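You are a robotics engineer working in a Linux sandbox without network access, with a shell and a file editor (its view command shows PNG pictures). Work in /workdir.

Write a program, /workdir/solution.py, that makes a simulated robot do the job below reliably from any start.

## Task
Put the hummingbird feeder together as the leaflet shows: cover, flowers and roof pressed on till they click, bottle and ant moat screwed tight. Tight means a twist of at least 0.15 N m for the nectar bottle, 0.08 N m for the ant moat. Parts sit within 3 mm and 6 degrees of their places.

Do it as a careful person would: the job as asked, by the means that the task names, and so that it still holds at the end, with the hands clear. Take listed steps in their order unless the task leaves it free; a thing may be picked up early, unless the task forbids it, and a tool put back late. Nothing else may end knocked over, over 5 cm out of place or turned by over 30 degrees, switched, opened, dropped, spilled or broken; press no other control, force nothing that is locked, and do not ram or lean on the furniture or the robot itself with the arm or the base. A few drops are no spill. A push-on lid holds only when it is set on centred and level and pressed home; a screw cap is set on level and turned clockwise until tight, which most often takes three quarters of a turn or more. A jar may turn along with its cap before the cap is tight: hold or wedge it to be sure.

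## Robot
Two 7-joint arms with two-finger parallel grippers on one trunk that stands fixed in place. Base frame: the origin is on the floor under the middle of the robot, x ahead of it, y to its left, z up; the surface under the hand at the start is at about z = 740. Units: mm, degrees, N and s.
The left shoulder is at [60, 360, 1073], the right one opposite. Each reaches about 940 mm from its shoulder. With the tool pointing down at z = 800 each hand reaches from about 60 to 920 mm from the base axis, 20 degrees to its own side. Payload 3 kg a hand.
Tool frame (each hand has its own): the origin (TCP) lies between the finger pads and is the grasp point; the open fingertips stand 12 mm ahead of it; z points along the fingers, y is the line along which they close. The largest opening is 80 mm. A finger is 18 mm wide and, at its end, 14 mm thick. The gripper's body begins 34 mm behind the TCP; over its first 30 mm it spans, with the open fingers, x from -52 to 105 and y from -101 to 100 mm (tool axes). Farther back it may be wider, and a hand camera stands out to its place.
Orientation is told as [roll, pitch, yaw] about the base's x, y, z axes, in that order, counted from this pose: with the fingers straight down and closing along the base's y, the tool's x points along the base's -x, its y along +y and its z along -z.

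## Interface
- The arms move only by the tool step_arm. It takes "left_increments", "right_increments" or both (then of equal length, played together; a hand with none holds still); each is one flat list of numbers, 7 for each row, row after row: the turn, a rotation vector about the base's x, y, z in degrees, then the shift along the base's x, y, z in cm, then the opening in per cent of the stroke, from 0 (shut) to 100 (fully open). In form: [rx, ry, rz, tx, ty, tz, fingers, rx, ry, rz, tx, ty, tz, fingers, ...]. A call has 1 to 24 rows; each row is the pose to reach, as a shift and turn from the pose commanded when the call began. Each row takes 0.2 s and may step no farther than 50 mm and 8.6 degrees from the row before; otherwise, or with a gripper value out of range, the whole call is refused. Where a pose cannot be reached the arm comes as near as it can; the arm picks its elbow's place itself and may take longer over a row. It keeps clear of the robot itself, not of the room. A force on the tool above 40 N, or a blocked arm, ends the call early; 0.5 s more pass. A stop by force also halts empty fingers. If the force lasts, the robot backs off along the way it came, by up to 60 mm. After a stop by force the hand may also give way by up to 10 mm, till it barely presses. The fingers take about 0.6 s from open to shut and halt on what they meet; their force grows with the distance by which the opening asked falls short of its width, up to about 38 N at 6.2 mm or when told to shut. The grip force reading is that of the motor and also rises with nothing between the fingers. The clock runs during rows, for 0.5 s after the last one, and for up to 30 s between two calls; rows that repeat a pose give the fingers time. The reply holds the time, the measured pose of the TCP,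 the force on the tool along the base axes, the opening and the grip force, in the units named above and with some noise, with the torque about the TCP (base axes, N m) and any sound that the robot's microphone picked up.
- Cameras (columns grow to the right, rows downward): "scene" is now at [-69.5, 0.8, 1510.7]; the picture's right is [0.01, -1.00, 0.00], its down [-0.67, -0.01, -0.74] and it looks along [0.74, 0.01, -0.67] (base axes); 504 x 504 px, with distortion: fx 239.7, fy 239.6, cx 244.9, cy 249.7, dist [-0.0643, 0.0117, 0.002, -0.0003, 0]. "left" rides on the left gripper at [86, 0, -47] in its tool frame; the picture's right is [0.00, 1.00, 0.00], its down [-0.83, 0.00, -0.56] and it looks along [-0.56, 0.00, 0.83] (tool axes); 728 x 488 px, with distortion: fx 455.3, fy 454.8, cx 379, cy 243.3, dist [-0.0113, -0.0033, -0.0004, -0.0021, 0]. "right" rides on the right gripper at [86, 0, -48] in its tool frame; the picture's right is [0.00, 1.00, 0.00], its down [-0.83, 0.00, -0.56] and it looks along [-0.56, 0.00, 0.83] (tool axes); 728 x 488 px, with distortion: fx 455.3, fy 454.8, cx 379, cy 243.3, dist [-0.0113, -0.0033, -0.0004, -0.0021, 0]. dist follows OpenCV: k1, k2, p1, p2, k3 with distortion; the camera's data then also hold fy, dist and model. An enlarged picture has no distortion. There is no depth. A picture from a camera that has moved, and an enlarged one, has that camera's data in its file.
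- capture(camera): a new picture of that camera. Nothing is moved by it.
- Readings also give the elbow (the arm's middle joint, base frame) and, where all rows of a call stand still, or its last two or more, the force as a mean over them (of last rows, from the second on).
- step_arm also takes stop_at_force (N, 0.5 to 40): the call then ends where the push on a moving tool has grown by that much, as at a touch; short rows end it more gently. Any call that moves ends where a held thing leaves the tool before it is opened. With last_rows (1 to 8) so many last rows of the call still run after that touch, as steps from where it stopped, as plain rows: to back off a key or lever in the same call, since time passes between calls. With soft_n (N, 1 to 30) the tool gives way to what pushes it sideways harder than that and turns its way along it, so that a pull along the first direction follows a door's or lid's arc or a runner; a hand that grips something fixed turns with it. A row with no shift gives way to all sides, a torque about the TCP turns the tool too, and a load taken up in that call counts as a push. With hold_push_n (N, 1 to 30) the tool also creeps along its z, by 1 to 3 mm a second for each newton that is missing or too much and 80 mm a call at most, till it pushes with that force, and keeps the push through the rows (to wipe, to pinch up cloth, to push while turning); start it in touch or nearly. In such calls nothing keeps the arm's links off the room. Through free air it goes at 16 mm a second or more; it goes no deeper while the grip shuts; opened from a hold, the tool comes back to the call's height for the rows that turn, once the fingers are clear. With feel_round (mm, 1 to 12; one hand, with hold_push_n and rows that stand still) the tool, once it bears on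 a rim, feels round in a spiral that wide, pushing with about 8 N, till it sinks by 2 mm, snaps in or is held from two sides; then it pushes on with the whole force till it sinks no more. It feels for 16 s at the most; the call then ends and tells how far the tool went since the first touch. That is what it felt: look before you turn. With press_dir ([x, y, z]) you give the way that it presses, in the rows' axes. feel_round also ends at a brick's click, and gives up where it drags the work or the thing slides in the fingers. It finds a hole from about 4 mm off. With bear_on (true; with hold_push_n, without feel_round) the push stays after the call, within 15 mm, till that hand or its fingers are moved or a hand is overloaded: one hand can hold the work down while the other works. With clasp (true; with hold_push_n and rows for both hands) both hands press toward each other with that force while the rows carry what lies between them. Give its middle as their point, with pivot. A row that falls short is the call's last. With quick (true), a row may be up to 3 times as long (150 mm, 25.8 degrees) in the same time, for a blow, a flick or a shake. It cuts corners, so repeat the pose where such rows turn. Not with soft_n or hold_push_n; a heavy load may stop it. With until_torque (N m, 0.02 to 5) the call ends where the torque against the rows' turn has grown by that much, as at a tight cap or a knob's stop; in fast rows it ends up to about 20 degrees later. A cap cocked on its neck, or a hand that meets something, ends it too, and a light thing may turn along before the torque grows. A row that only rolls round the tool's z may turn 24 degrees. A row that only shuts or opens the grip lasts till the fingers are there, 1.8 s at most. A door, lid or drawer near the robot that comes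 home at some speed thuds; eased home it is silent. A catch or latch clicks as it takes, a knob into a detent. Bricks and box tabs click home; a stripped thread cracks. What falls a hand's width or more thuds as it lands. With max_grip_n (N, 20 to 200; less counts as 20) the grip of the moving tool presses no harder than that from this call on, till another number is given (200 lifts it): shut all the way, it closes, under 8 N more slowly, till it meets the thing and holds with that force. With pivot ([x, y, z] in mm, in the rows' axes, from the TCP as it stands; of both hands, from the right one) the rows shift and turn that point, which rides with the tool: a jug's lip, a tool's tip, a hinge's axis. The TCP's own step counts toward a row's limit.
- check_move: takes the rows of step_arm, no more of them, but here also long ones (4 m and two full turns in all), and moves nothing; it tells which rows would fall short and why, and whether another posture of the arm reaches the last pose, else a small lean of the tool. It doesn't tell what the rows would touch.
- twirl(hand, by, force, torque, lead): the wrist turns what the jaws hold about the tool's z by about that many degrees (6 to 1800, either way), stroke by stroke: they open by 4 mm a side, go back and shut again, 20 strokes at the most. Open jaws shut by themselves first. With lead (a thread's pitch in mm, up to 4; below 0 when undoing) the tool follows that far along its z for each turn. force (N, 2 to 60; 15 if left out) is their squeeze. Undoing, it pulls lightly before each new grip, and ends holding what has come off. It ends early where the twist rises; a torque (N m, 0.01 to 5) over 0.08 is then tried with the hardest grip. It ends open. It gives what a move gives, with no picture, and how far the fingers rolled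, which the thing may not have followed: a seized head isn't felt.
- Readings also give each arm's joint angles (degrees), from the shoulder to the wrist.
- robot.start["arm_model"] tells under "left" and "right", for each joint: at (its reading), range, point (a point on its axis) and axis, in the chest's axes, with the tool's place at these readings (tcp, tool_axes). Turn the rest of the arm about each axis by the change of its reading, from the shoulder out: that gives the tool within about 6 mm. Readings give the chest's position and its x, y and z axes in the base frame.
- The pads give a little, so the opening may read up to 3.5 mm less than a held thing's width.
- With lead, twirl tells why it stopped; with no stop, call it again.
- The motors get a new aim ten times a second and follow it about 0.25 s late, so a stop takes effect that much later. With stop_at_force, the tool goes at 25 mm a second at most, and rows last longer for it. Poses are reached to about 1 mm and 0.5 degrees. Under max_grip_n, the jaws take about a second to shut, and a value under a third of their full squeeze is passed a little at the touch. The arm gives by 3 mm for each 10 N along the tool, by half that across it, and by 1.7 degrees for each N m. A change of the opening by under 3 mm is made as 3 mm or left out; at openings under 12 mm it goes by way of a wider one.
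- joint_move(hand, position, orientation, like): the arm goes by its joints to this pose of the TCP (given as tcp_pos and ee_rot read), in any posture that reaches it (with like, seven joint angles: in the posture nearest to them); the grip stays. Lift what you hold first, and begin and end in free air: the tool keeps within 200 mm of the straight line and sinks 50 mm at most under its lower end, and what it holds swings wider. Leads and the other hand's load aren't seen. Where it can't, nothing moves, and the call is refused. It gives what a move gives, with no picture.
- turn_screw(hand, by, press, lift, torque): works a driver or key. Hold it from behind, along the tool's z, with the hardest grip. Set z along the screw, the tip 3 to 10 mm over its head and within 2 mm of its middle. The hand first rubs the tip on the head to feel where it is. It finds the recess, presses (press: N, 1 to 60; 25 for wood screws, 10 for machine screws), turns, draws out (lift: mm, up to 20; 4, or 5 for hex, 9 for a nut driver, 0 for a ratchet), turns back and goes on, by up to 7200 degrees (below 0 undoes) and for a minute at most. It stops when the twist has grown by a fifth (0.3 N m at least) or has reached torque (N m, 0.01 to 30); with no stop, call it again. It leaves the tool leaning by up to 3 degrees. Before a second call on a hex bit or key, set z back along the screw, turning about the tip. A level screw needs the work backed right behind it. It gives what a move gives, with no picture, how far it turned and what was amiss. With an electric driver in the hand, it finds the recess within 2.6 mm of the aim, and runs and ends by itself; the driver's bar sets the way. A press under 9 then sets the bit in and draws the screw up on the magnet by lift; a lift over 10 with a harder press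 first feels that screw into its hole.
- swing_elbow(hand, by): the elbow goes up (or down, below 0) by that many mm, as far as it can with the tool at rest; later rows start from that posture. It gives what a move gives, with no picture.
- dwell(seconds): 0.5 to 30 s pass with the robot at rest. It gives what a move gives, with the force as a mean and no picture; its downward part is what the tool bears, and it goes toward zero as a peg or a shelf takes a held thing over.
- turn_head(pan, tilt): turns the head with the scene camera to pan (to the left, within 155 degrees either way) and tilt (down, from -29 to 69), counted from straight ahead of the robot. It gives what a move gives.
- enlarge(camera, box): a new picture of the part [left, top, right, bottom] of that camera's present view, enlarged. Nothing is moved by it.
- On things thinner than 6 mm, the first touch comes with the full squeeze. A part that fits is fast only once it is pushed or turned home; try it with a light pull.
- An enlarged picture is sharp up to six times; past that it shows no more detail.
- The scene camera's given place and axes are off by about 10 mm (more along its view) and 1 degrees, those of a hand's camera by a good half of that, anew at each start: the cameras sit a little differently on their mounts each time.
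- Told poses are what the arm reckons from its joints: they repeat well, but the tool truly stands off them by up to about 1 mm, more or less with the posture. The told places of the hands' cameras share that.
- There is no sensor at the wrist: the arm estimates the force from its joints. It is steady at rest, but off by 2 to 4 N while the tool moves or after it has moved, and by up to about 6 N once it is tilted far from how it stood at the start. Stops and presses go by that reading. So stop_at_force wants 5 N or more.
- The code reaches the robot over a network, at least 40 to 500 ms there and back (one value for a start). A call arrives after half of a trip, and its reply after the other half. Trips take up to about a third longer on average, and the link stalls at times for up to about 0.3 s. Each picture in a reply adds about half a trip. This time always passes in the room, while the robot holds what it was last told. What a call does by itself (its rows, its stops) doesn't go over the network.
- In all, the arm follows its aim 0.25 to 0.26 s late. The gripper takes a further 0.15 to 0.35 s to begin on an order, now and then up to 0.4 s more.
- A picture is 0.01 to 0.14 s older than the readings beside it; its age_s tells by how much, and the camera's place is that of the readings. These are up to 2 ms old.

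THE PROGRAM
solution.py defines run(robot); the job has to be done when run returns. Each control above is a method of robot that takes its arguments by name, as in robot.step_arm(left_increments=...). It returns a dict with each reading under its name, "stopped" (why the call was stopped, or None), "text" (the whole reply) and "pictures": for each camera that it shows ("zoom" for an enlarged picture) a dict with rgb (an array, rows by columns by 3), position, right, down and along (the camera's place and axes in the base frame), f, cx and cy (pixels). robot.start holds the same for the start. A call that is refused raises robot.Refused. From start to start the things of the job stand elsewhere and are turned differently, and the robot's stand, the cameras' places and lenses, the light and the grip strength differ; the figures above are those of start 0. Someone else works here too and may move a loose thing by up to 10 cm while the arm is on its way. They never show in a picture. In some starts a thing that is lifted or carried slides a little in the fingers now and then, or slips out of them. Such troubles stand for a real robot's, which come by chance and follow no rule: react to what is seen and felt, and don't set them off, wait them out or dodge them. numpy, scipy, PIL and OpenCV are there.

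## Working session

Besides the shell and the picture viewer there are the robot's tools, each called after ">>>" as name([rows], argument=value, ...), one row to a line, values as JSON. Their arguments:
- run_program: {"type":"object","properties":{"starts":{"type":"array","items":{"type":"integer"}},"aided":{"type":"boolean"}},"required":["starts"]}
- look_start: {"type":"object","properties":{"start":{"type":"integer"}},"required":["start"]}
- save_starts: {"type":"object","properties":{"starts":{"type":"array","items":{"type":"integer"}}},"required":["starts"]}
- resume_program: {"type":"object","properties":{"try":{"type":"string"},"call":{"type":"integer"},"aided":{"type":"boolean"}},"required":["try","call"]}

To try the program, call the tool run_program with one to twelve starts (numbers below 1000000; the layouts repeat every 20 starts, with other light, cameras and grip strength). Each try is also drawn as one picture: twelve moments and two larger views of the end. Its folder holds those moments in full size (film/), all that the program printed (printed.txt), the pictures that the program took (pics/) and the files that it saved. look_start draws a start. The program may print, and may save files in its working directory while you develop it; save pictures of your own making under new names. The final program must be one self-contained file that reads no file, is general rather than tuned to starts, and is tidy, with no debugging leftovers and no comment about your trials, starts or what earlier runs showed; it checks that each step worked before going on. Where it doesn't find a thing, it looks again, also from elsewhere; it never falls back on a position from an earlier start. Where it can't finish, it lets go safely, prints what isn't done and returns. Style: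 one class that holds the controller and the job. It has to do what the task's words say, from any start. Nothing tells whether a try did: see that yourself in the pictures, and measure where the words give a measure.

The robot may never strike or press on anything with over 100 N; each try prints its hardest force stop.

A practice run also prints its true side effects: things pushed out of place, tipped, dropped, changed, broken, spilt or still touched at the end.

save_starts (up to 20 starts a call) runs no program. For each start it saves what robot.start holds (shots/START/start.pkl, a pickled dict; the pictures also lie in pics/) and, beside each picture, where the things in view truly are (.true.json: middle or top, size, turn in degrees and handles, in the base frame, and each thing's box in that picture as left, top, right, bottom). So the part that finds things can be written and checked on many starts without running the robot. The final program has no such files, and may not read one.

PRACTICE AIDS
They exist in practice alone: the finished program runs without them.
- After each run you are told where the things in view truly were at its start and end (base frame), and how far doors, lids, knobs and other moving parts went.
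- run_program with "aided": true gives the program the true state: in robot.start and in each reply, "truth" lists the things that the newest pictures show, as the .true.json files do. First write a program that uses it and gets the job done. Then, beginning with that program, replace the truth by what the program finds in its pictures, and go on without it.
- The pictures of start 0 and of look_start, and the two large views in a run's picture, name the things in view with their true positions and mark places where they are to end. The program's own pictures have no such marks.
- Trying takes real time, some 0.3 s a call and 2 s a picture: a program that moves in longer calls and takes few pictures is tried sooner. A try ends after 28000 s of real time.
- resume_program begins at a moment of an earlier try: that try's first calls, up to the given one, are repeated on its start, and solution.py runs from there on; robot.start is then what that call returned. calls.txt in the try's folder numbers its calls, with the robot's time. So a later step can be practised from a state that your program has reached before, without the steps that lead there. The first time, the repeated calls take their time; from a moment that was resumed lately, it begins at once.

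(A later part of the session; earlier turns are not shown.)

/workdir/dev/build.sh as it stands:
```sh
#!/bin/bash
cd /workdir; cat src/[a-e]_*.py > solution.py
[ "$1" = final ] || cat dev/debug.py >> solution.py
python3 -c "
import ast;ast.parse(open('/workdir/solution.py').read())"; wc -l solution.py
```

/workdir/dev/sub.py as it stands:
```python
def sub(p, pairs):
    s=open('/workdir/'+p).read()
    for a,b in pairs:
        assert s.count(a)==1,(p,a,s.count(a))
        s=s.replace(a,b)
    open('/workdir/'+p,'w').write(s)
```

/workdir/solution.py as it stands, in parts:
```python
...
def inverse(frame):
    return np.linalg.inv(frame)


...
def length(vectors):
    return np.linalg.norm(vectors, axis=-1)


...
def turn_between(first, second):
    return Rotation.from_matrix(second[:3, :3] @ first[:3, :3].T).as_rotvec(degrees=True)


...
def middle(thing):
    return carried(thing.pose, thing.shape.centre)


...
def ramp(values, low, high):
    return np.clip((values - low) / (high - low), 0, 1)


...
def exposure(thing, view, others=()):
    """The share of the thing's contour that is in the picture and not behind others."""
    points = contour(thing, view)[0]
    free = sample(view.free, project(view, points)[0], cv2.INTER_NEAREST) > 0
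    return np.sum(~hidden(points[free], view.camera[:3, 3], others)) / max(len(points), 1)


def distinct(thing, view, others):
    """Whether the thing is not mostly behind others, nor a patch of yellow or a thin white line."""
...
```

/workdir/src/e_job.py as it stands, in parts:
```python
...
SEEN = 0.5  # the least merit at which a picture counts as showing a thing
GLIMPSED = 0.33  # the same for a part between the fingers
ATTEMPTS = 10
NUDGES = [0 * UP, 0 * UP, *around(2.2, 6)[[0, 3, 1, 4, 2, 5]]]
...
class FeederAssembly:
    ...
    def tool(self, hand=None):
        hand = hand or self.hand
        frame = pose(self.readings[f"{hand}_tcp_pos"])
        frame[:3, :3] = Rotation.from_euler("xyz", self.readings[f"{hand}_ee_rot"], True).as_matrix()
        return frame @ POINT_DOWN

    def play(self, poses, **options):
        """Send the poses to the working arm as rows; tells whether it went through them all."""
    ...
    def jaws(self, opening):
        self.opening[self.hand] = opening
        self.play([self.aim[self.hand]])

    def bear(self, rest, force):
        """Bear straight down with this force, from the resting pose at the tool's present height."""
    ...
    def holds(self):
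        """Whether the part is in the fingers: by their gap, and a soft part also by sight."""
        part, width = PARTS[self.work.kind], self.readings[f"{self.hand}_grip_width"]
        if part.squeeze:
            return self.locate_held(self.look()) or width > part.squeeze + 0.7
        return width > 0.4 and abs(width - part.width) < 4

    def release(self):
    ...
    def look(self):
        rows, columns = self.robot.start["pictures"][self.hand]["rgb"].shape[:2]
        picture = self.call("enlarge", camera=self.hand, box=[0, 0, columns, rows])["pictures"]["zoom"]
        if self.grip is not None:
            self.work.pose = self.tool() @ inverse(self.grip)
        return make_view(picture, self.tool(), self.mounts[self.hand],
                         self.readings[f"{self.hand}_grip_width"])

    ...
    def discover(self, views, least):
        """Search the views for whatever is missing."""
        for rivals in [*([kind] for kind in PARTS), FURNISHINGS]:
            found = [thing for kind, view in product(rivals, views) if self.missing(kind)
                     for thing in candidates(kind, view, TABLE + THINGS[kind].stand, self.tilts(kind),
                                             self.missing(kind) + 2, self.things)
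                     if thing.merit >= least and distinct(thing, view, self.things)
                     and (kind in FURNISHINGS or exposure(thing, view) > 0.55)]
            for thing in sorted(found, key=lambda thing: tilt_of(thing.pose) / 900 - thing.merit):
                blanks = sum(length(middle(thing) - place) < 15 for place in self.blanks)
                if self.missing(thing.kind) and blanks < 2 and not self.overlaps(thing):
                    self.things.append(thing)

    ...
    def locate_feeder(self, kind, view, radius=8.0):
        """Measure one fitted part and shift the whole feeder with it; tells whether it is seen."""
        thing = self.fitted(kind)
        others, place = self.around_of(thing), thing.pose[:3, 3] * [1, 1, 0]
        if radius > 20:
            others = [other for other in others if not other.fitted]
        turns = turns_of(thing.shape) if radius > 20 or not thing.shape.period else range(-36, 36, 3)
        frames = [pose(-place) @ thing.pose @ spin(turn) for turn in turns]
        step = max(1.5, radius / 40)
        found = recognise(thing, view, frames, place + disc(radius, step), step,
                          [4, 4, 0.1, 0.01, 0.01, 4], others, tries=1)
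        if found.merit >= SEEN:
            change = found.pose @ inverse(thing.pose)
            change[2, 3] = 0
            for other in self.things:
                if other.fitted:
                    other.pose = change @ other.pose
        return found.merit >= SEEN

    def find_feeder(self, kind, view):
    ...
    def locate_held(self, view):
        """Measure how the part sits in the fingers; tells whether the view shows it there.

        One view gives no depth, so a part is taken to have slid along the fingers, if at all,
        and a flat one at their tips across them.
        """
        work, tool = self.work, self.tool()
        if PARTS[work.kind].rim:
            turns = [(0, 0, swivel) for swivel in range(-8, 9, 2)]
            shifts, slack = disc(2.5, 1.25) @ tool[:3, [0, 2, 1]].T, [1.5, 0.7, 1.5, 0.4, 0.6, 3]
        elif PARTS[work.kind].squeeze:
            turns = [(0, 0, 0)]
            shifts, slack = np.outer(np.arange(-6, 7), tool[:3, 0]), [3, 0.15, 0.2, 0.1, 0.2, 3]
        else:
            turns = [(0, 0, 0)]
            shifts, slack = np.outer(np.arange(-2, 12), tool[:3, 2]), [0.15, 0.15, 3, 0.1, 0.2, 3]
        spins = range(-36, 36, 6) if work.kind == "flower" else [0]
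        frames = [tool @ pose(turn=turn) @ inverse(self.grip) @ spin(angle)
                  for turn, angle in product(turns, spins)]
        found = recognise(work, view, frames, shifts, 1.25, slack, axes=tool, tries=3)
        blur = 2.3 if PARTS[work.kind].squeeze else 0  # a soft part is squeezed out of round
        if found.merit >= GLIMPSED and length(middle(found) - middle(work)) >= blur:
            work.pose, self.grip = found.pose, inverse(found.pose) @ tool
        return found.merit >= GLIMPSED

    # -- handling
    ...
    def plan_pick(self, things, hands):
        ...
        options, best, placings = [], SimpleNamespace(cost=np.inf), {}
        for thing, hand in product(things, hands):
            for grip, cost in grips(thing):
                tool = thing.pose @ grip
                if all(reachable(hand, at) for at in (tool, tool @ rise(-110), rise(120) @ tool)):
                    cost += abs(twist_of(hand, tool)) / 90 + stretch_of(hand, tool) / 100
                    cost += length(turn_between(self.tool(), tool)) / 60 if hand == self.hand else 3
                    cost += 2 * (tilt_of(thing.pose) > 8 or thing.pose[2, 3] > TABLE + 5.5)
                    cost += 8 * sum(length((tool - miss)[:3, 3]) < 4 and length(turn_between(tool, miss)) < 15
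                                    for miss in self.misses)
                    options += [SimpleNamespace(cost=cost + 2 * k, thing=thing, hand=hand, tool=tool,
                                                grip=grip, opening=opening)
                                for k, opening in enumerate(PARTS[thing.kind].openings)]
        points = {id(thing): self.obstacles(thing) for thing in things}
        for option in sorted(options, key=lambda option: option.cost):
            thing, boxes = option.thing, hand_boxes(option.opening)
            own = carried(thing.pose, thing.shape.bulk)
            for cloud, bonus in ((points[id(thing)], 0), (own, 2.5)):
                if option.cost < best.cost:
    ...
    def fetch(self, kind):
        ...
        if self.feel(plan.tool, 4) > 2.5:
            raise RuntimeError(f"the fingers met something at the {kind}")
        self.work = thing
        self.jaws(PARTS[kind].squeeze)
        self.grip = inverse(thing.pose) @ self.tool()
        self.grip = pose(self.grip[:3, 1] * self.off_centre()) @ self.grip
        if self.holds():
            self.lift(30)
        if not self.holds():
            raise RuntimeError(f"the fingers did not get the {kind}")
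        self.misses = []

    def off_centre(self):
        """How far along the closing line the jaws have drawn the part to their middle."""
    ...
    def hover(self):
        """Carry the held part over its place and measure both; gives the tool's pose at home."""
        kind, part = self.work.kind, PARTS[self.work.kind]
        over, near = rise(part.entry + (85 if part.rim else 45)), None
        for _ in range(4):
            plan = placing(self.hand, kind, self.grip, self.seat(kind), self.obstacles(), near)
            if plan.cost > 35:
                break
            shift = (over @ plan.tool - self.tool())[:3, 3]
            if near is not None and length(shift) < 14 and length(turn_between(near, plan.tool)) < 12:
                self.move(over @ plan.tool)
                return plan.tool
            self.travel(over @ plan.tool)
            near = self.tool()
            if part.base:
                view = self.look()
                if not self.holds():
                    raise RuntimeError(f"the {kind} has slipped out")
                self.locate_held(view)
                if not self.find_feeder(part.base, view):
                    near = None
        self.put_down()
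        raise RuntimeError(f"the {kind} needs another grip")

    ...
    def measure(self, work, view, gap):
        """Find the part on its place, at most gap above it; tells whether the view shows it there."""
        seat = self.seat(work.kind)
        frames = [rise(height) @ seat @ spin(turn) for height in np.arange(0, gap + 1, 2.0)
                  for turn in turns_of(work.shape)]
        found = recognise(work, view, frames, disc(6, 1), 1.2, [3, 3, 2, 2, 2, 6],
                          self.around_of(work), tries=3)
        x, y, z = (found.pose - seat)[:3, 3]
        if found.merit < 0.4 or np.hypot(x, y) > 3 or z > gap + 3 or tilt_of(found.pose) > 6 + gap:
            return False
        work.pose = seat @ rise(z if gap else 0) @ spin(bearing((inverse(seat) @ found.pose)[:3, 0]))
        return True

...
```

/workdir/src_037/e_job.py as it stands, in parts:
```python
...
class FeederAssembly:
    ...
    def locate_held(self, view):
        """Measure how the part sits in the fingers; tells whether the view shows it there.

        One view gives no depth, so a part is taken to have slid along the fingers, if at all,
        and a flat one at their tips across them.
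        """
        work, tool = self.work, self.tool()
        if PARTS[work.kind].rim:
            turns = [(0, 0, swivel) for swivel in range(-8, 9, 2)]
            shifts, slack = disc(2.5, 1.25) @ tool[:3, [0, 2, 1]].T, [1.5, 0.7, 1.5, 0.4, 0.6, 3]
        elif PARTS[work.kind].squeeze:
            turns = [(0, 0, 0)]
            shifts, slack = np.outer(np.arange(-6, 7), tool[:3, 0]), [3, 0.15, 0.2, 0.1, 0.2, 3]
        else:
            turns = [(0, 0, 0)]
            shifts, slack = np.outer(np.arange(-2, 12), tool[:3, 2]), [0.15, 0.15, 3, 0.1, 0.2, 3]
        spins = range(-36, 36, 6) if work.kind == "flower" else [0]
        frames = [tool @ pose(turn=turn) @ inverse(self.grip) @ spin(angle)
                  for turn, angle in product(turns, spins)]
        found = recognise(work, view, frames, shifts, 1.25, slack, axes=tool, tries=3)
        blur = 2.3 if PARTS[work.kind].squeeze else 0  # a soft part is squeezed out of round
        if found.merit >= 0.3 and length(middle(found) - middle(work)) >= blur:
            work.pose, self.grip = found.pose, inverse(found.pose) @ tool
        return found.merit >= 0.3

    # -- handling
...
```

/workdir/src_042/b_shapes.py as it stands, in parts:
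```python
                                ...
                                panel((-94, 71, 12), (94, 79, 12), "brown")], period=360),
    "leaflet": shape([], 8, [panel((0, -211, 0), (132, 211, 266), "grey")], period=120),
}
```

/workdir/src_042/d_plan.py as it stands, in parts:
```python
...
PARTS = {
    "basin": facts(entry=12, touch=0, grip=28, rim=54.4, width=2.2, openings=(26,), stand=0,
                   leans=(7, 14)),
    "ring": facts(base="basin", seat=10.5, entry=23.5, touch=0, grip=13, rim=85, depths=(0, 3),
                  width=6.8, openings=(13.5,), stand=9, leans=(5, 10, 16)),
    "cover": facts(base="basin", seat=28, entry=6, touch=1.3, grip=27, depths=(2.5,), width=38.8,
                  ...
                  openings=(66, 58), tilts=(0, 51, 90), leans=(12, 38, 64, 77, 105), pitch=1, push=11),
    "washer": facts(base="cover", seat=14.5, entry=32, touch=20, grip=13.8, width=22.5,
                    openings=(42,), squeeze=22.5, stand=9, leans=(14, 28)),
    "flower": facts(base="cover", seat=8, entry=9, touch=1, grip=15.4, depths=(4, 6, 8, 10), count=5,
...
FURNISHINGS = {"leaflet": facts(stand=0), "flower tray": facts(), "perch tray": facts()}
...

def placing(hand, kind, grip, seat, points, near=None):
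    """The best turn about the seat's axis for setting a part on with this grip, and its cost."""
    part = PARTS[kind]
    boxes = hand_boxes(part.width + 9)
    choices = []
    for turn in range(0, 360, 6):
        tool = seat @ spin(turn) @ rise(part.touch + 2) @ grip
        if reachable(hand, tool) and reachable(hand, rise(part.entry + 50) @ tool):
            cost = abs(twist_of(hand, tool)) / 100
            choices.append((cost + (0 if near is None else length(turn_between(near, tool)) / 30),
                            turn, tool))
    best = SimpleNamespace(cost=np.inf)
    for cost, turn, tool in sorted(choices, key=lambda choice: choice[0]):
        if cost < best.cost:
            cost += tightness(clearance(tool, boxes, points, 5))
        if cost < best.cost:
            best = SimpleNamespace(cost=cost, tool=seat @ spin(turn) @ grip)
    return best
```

```bash
cd /workdir; python3 - <<'E'
exec(open('dev/sub.py').read())
sub('src/e_job.py',[
('''        """Whether the part is in the fingers: by their gap, and a soft part also by sight."""
        part, width = PARTS[self.work.kind], self.readings[f"{self.hand}_grip_width"]
        if part.squeeze:
            return self.locate_held(self.look()) or width > part.squeeze + 0.7
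        return width > 0.4 and abs(width - part.width) < 4
''','''        """Whether the part is in the fingers, by their gap and their force."""
        width, force = (self.readings[f"{self.hand}_{name}"] for name in ("grip_width", "grasp_force"))
        return force > 1 and width > 0.4 and abs(width - PARTS[self.work.kind].width) < 4
'''),
('''        self.opening[self.hand] = opening
        self.play([self.aim[self.hand]])
''','''        self.opening[self.hand] = opening
        if not self.play([self.aim[self.hand]]):  # on a soft part they can overshoot: let them settle
            self.play([self.aim[self.hand]] * 4)
'''),
('''GLIMPSED = 0.33  # the same for a part between the fingers
''','''GLIMPSED = 0.4  # the same where it is known to be, but much of it is hidden
'''),
('''        if found.merit >= GLIMPSED and length(middle(found) - middle(work)) >= blur:
            work.pose, self.grip = found.pose, inverse(found.pose) @ tool
        return found.merit >= GLIMPSED
''','''        if found.merit >= 0.3 and length(middle(found) - middle(work)) >= blur:
            work.pose, self.grip = found.pose, inverse(found.pose) @ tool
        return found.merit >= 0.3
'''),
('''        if found.merit >= SEEN:
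            change = found.pose @ inverse(thing.pose)
''','''        seen = found.merit >= (SEEN if self.grip is None or radius > 20 else GLIMPSED)
        if seen:
            change = found.pose @ inverse(thing.pose)
'''),
('''                    other.pose = change @ other.pose
        return found.merit >= SEEN
''','''                    other.pose = change @ other.pose
        return seen
'''),
('''        if found.merit < 0.4 or np.hypot(x, y) > 3''','''        if found.merit < GLIMPSED or np.hypot(x, y) > 3'''),
('''                    cost += 8 * sum(length((tool - miss)[:3, 3]) < 4 and length(turn_between(tool, miss)) < 15
                                    for miss in self.misses)
''','''                    cost += 12 * sum(likeness(tool, miss) for miss in self.misses)
'''),
('''                     if thing.merit >= least and distinct(thing, view, self.things)
                     and (kind in FURNISHINGS or exposure(thing, view) > 0.55)]
''','''                     if thing.merit >= least and distinct(thing, view, self.things)
                     and (thing.merit > 0.64 if kind in FURNISHINGS else exposure(thing, view) > 0.55)]
'''),
('''            if near is not None and length(shift) < 14''','''            if near is not None and length(shift) < 14'''),
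('''                view = self.look()
                if not self.holds():
                    raise RuntimeError(f"the {kind} has slipped out")
                self.locate_held(view)
''','''                if not self.holds():
                    raise RuntimeError(f"the {kind} has slipped out")
                view = self.look()
                self.locate_held(view)
'''),
])
sub('src/d_plan.py',[
('''touch=20, grip=13.8, width=22.5,
                    openings=(42,), squeeze=22.5,''','''touch=20, grip=13.4, width=23.5,
                    openings=(42,), squeeze=23.5,'''),
('''def placing(hand,''','''def likeness(tool, other):
    """How nearly two grips are the same, from 0 to 1."""
    axes = abs((tool[:3, 1:3] * other[:3, 1:3]).sum(0))
    return ramp(length((tool - other)[:3, 3]), 8, 3) * (axes ** [6, 12]).prod()


def placing(hand,'''),
])
sub('src/b_shapes.py',[('"grey")], period=120)','"grey")], period=60)')])
E
cat dev/resume.sh; dev/resume.sh runs/042_start103 201; tail -3 solution.py | cut -c1-200
```

```text
#!/bin/bash
# dev/resume.sh RUN_DIR CALL : builds solution.py that goes on from the step that began at that call
cd /workdir; dev/build.sh
python3 - "$1" "$2" <<'P'
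import sys,base64
b=open('runs/%s/v/state_c%s.pkl'%(sys.argv[1],sys.argv[2]),'rb').read()
open('solution.py','a').write('\nimport base64\nRESUME=_pickle.loads(base64.b64decode(%r))\n'%base64.b64encode(b))
P
1685 solution.py
            return True if skip[0] >= 0 else _co(step, *a)
        j.carry_out = co
        j.run()Traceback (most recent call last):
  File "<stdin>", line 2, in <module>
FileNotFoundError: [Errno 2] No such file or directory: 'runs/runs/042_start103/v/state_c201.pkl'
```

>>> resume_program(try="042_start103", call=201, aided=true)

```text
start 103: the program crashed; ended at 421 s after 0 calls; force stops 0; side effects: none; picture: runs/044_start103/film.png
truly, at the start (base frame, mm): feeder basin middle [746.0, 196.0, 757.0], turned -112.0 degrees; perch ring middle [734.0, 524.0, 757.0], turned -94.0 degrees; neck washer middle [654.0, 384.0, 754.0], turned -94.0 degrees; feeder cover middle [763.0, -51.0, 762.0], turned -93.0 degrees; feeder flower middle [638.0, -7.0, 759.0], turned -93.0 degrees; feeder flower middle [454.0, -99.0, 752.0], turned 138.0 degrees; feeder flower middle [659.0, -166.0, 755.0], turned -16.0 degrees; feeder flower middle [603.0, -179.0, 756.0], turned -129.0 degrees; feeder flower middle [627.0, -231.0, 759.0], turned -1.0 degrees; nectar bottle middle [772.0, -161.0, 808.0], turned -93.0 degrees; copper roof middle [779.0, 375.0, 769.0], turned -94.0 degrees; ant moat middle [709.0, -228.0, 775.0], turned -93.0 degrees; flower tray middle [714.0, -123.0, 751.0], turned -93.0 degrees; perch tray middle [731.0, 479.0, 748.0], turned -94.0 degrees
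truly, at the end (base frame, mm): feeder basin middle [439.0, 70.0, 757.0], turned 110.0 degrees; perch ring middle [440.0, 69.0, 756.0], turned -150.0 degrees; neck washer middle [654.0, 384.0, 754.0], turned -94.0 degrees; feeder cover middle [439.0, 70.0, 786.0], turned -48.0 degrees; feeder flower middle [404.0, 90.0, 788.0], turned -12.0 degrees; feeder flower middle [479.0, 74.0, 788.0], turned 91.0 degrees; feeder flower middle [456.0, 33.0, 788.0], turned 70.0 degrees; feeder flower middle [410.0, 43.0, 788.0], turned 128.0 degrees; feeder flower middle [447.0, 109.0, 788.0], turned 41.0 degrees; copper roof middle [779.0, 375.0, 769.0], turned -94.0 degrees; ant moat middle [709.0, -228.0, 775.0], turned -93.0 degrees; flower tray middle [714.0, -123.0, 751.0], turned -93.0 degrees; yellow t-shirt middle [660.0, 802.0, 762.0], its own corners (two of the hem, then the upper outer ends) [[683.0, 751.0, 743.0], [654.0, 806.0, 742.0], [722.0, 834.0, 741.0], [545.0, 758.0, 741.0]], the middle of its top edge [625.0, 847.0, 742.0], 22% lying open
Traceback (most recent call last):
  File "solution.py", line 1665, in run
    j = _S.job = FeederAssembly(robot)
                 ~~~~~~~~~~~~~~^^^^^^^
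  File "solution.py", line 780, in __init__
    self.mounts = {hand: inverse(self.tool(hand)) @ told_pose(robot.start["pictures"][hand])
                                                              ~~~~~~~~~~~~~~~~~~~~~~~^^^^^^
KeyError: 'left'
```

```bash
cd /workdir; dev/resume.sh 042_start103 201 && tail -1 solution.py | cut -c1-60
```

```text
1685 solution.py
RESUME=_pickle.loads(base64.b64decode(b'gASVVg0AAAAAAAB9lCiM
```

>>> resume_program(try="042_start103", call=201, aided=true)

```text
start 103: the program ran to its end; ended at 976 s after 290 calls; force stops 0; side effects: none; picture: runs/045_start103/film.png
truly, at the start (base frame, mm): feeder basin middle [746.0, 196.0, 757.0], turned -112.0 degrees; perch ring middle [734.0, 524.0, 757.0], turned -94.0 degrees; neck washer middle [654.0, 384.0, 754.0], turned -94.0 degrees; feeder cover middle [763.0, -51.0, 762.0], turned -93.0 degrees; feeder flower middle [638.0, -7.0, 759.0], turned -93.0 degrees; feeder flower middle [454.0, -99.0, 752.0], turned 138.0 degrees; feeder flower middle [659.0, -166.0, 755.0], turned -16.0 degrees; feeder flower middle [603.0, -179.0, 756.0], turned -129.0 degrees; feeder flower middle [627.0, -231.0, 759.0], turned -1.0 degrees; nectar bottle middle [772.0, -161.0, 808.0], turned -93.0 degrees; copper roof middle [779.0, 375.0, 769.0], turned -94.0 degrees; ant moat middle [709.0, -228.0, 775.0], turned -93.0 degrees; flower tray middle [714.0, -123.0, 751.0], turned -93.0 degrees; perch tray middle [731.0, 479.0, 748.0], turned -94.0 degrees
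truly, at the end (base frame, mm): feeder basin middle [454.0, 72.0, 757.0], turned 100.0 degrees; perch ring middle [455.0, 71.0, 756.0], turned -157.0 degrees; neck washer middle [454.0, 72.0, 785.0], turned -172.0 degrees; feeder cover middle [454.0, 72.0, 786.0], turned -59.0 degrees; feeder flower middle [424.0, 98.0, 788.0], turned -23.0 degrees; feeder flower middle [494.0, 69.0, 788.0], turned 80.0 degrees; feeder flower middle [463.0, 33.0, 788.0], turned 59.0 degrees; feeder flower middle [420.0, 52.0, 788.0], turned 117.0 degrees; feeder flower middle [470.0, 109.0, 788.0], turned 30.0 degrees; nectar bottle middle [454.0, 72.0, 851.0], turned -145.0 degrees; copper roof middle [454.0, 72.0, 928.0], turned -8.0 degrees; ant moat middle [454.0, 72.0, 970.0], turned 77.0 degrees; yellow t-shirt middle [660.0, 802.0, 762.0], its own corners (two of the hem, then the upper outer ends) [[683.0, 751.0, 743.0], [654.0, 806.0, 742.0], [722.0, 834.0, 741.0], [545.0, 758.0, 741.0]], the middle of its top edge [625.0, 847.0, 742.0], 22% lying open
The feeder is assembled.
```

```bash
cd /workdir; sed -n '/===== lay_in washer/,/===== screw/p' runs/045_start103/log.txt | grep -E "ARM|held|INHAND|RAISE|measure|deliv" | sed -E "s/ F \[.*\] w / w /; s/the commanded pose.*//" | cut -c1-170; dev/build.sh; rm -rf src_046; cp -r src src_046
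```

```text
 434.5 c7    ARM left {'stop_at_force': 7} [653.2, 384.5, 765.5] [-0.2, 0.1, -18.0] w 41.6 []
 435.5 c8    ARM left {} [653.3, 384.5, 765.5] [-0.2, 0.1, -18.0] w 24.2 []
 437.1 c9     INHAND washer true [-1.1  0.1 11.2] believed [-0.1  0.  11. ] tilt 1 slant0 z795
 440.0 c11     held True m0.60 washer [439.1  68.9 859.5] T0.1 y-66 m0.74 ERR [0.1 0.9 0. ] trueT1 y-160 change [ 0. -0.  0.] [-0.  0. -0.]
 446.7 c14    ARM left {'stop_at_force': 7} [439.6, 70.2, 816.5] [-0.1, -0.1, -84.1] w 24.2 ['stopped in row 11 (left hand): touch']
 446.7 c14   delivered washer [439.6  70.  803. ] T0.2 y-66 m0.74 ERR [ 0.6  1.  -0.5] trueT1 y-160 over seat [ 0.5 -0.7 20.5]
 447.9 c15   ARM left {} [439.6, 70.2, 816.6] [-0.1, -0.1, -84.1] w 32.3 []
 450.8 c18    measure True [ 0.2 -1.5 -2.2] washer [439.7  69.3 780.3] T3.0 y6 m0.71 ERR [-0.2  0.2 -2.2] trueT0 y-160
1685 solution.py
```

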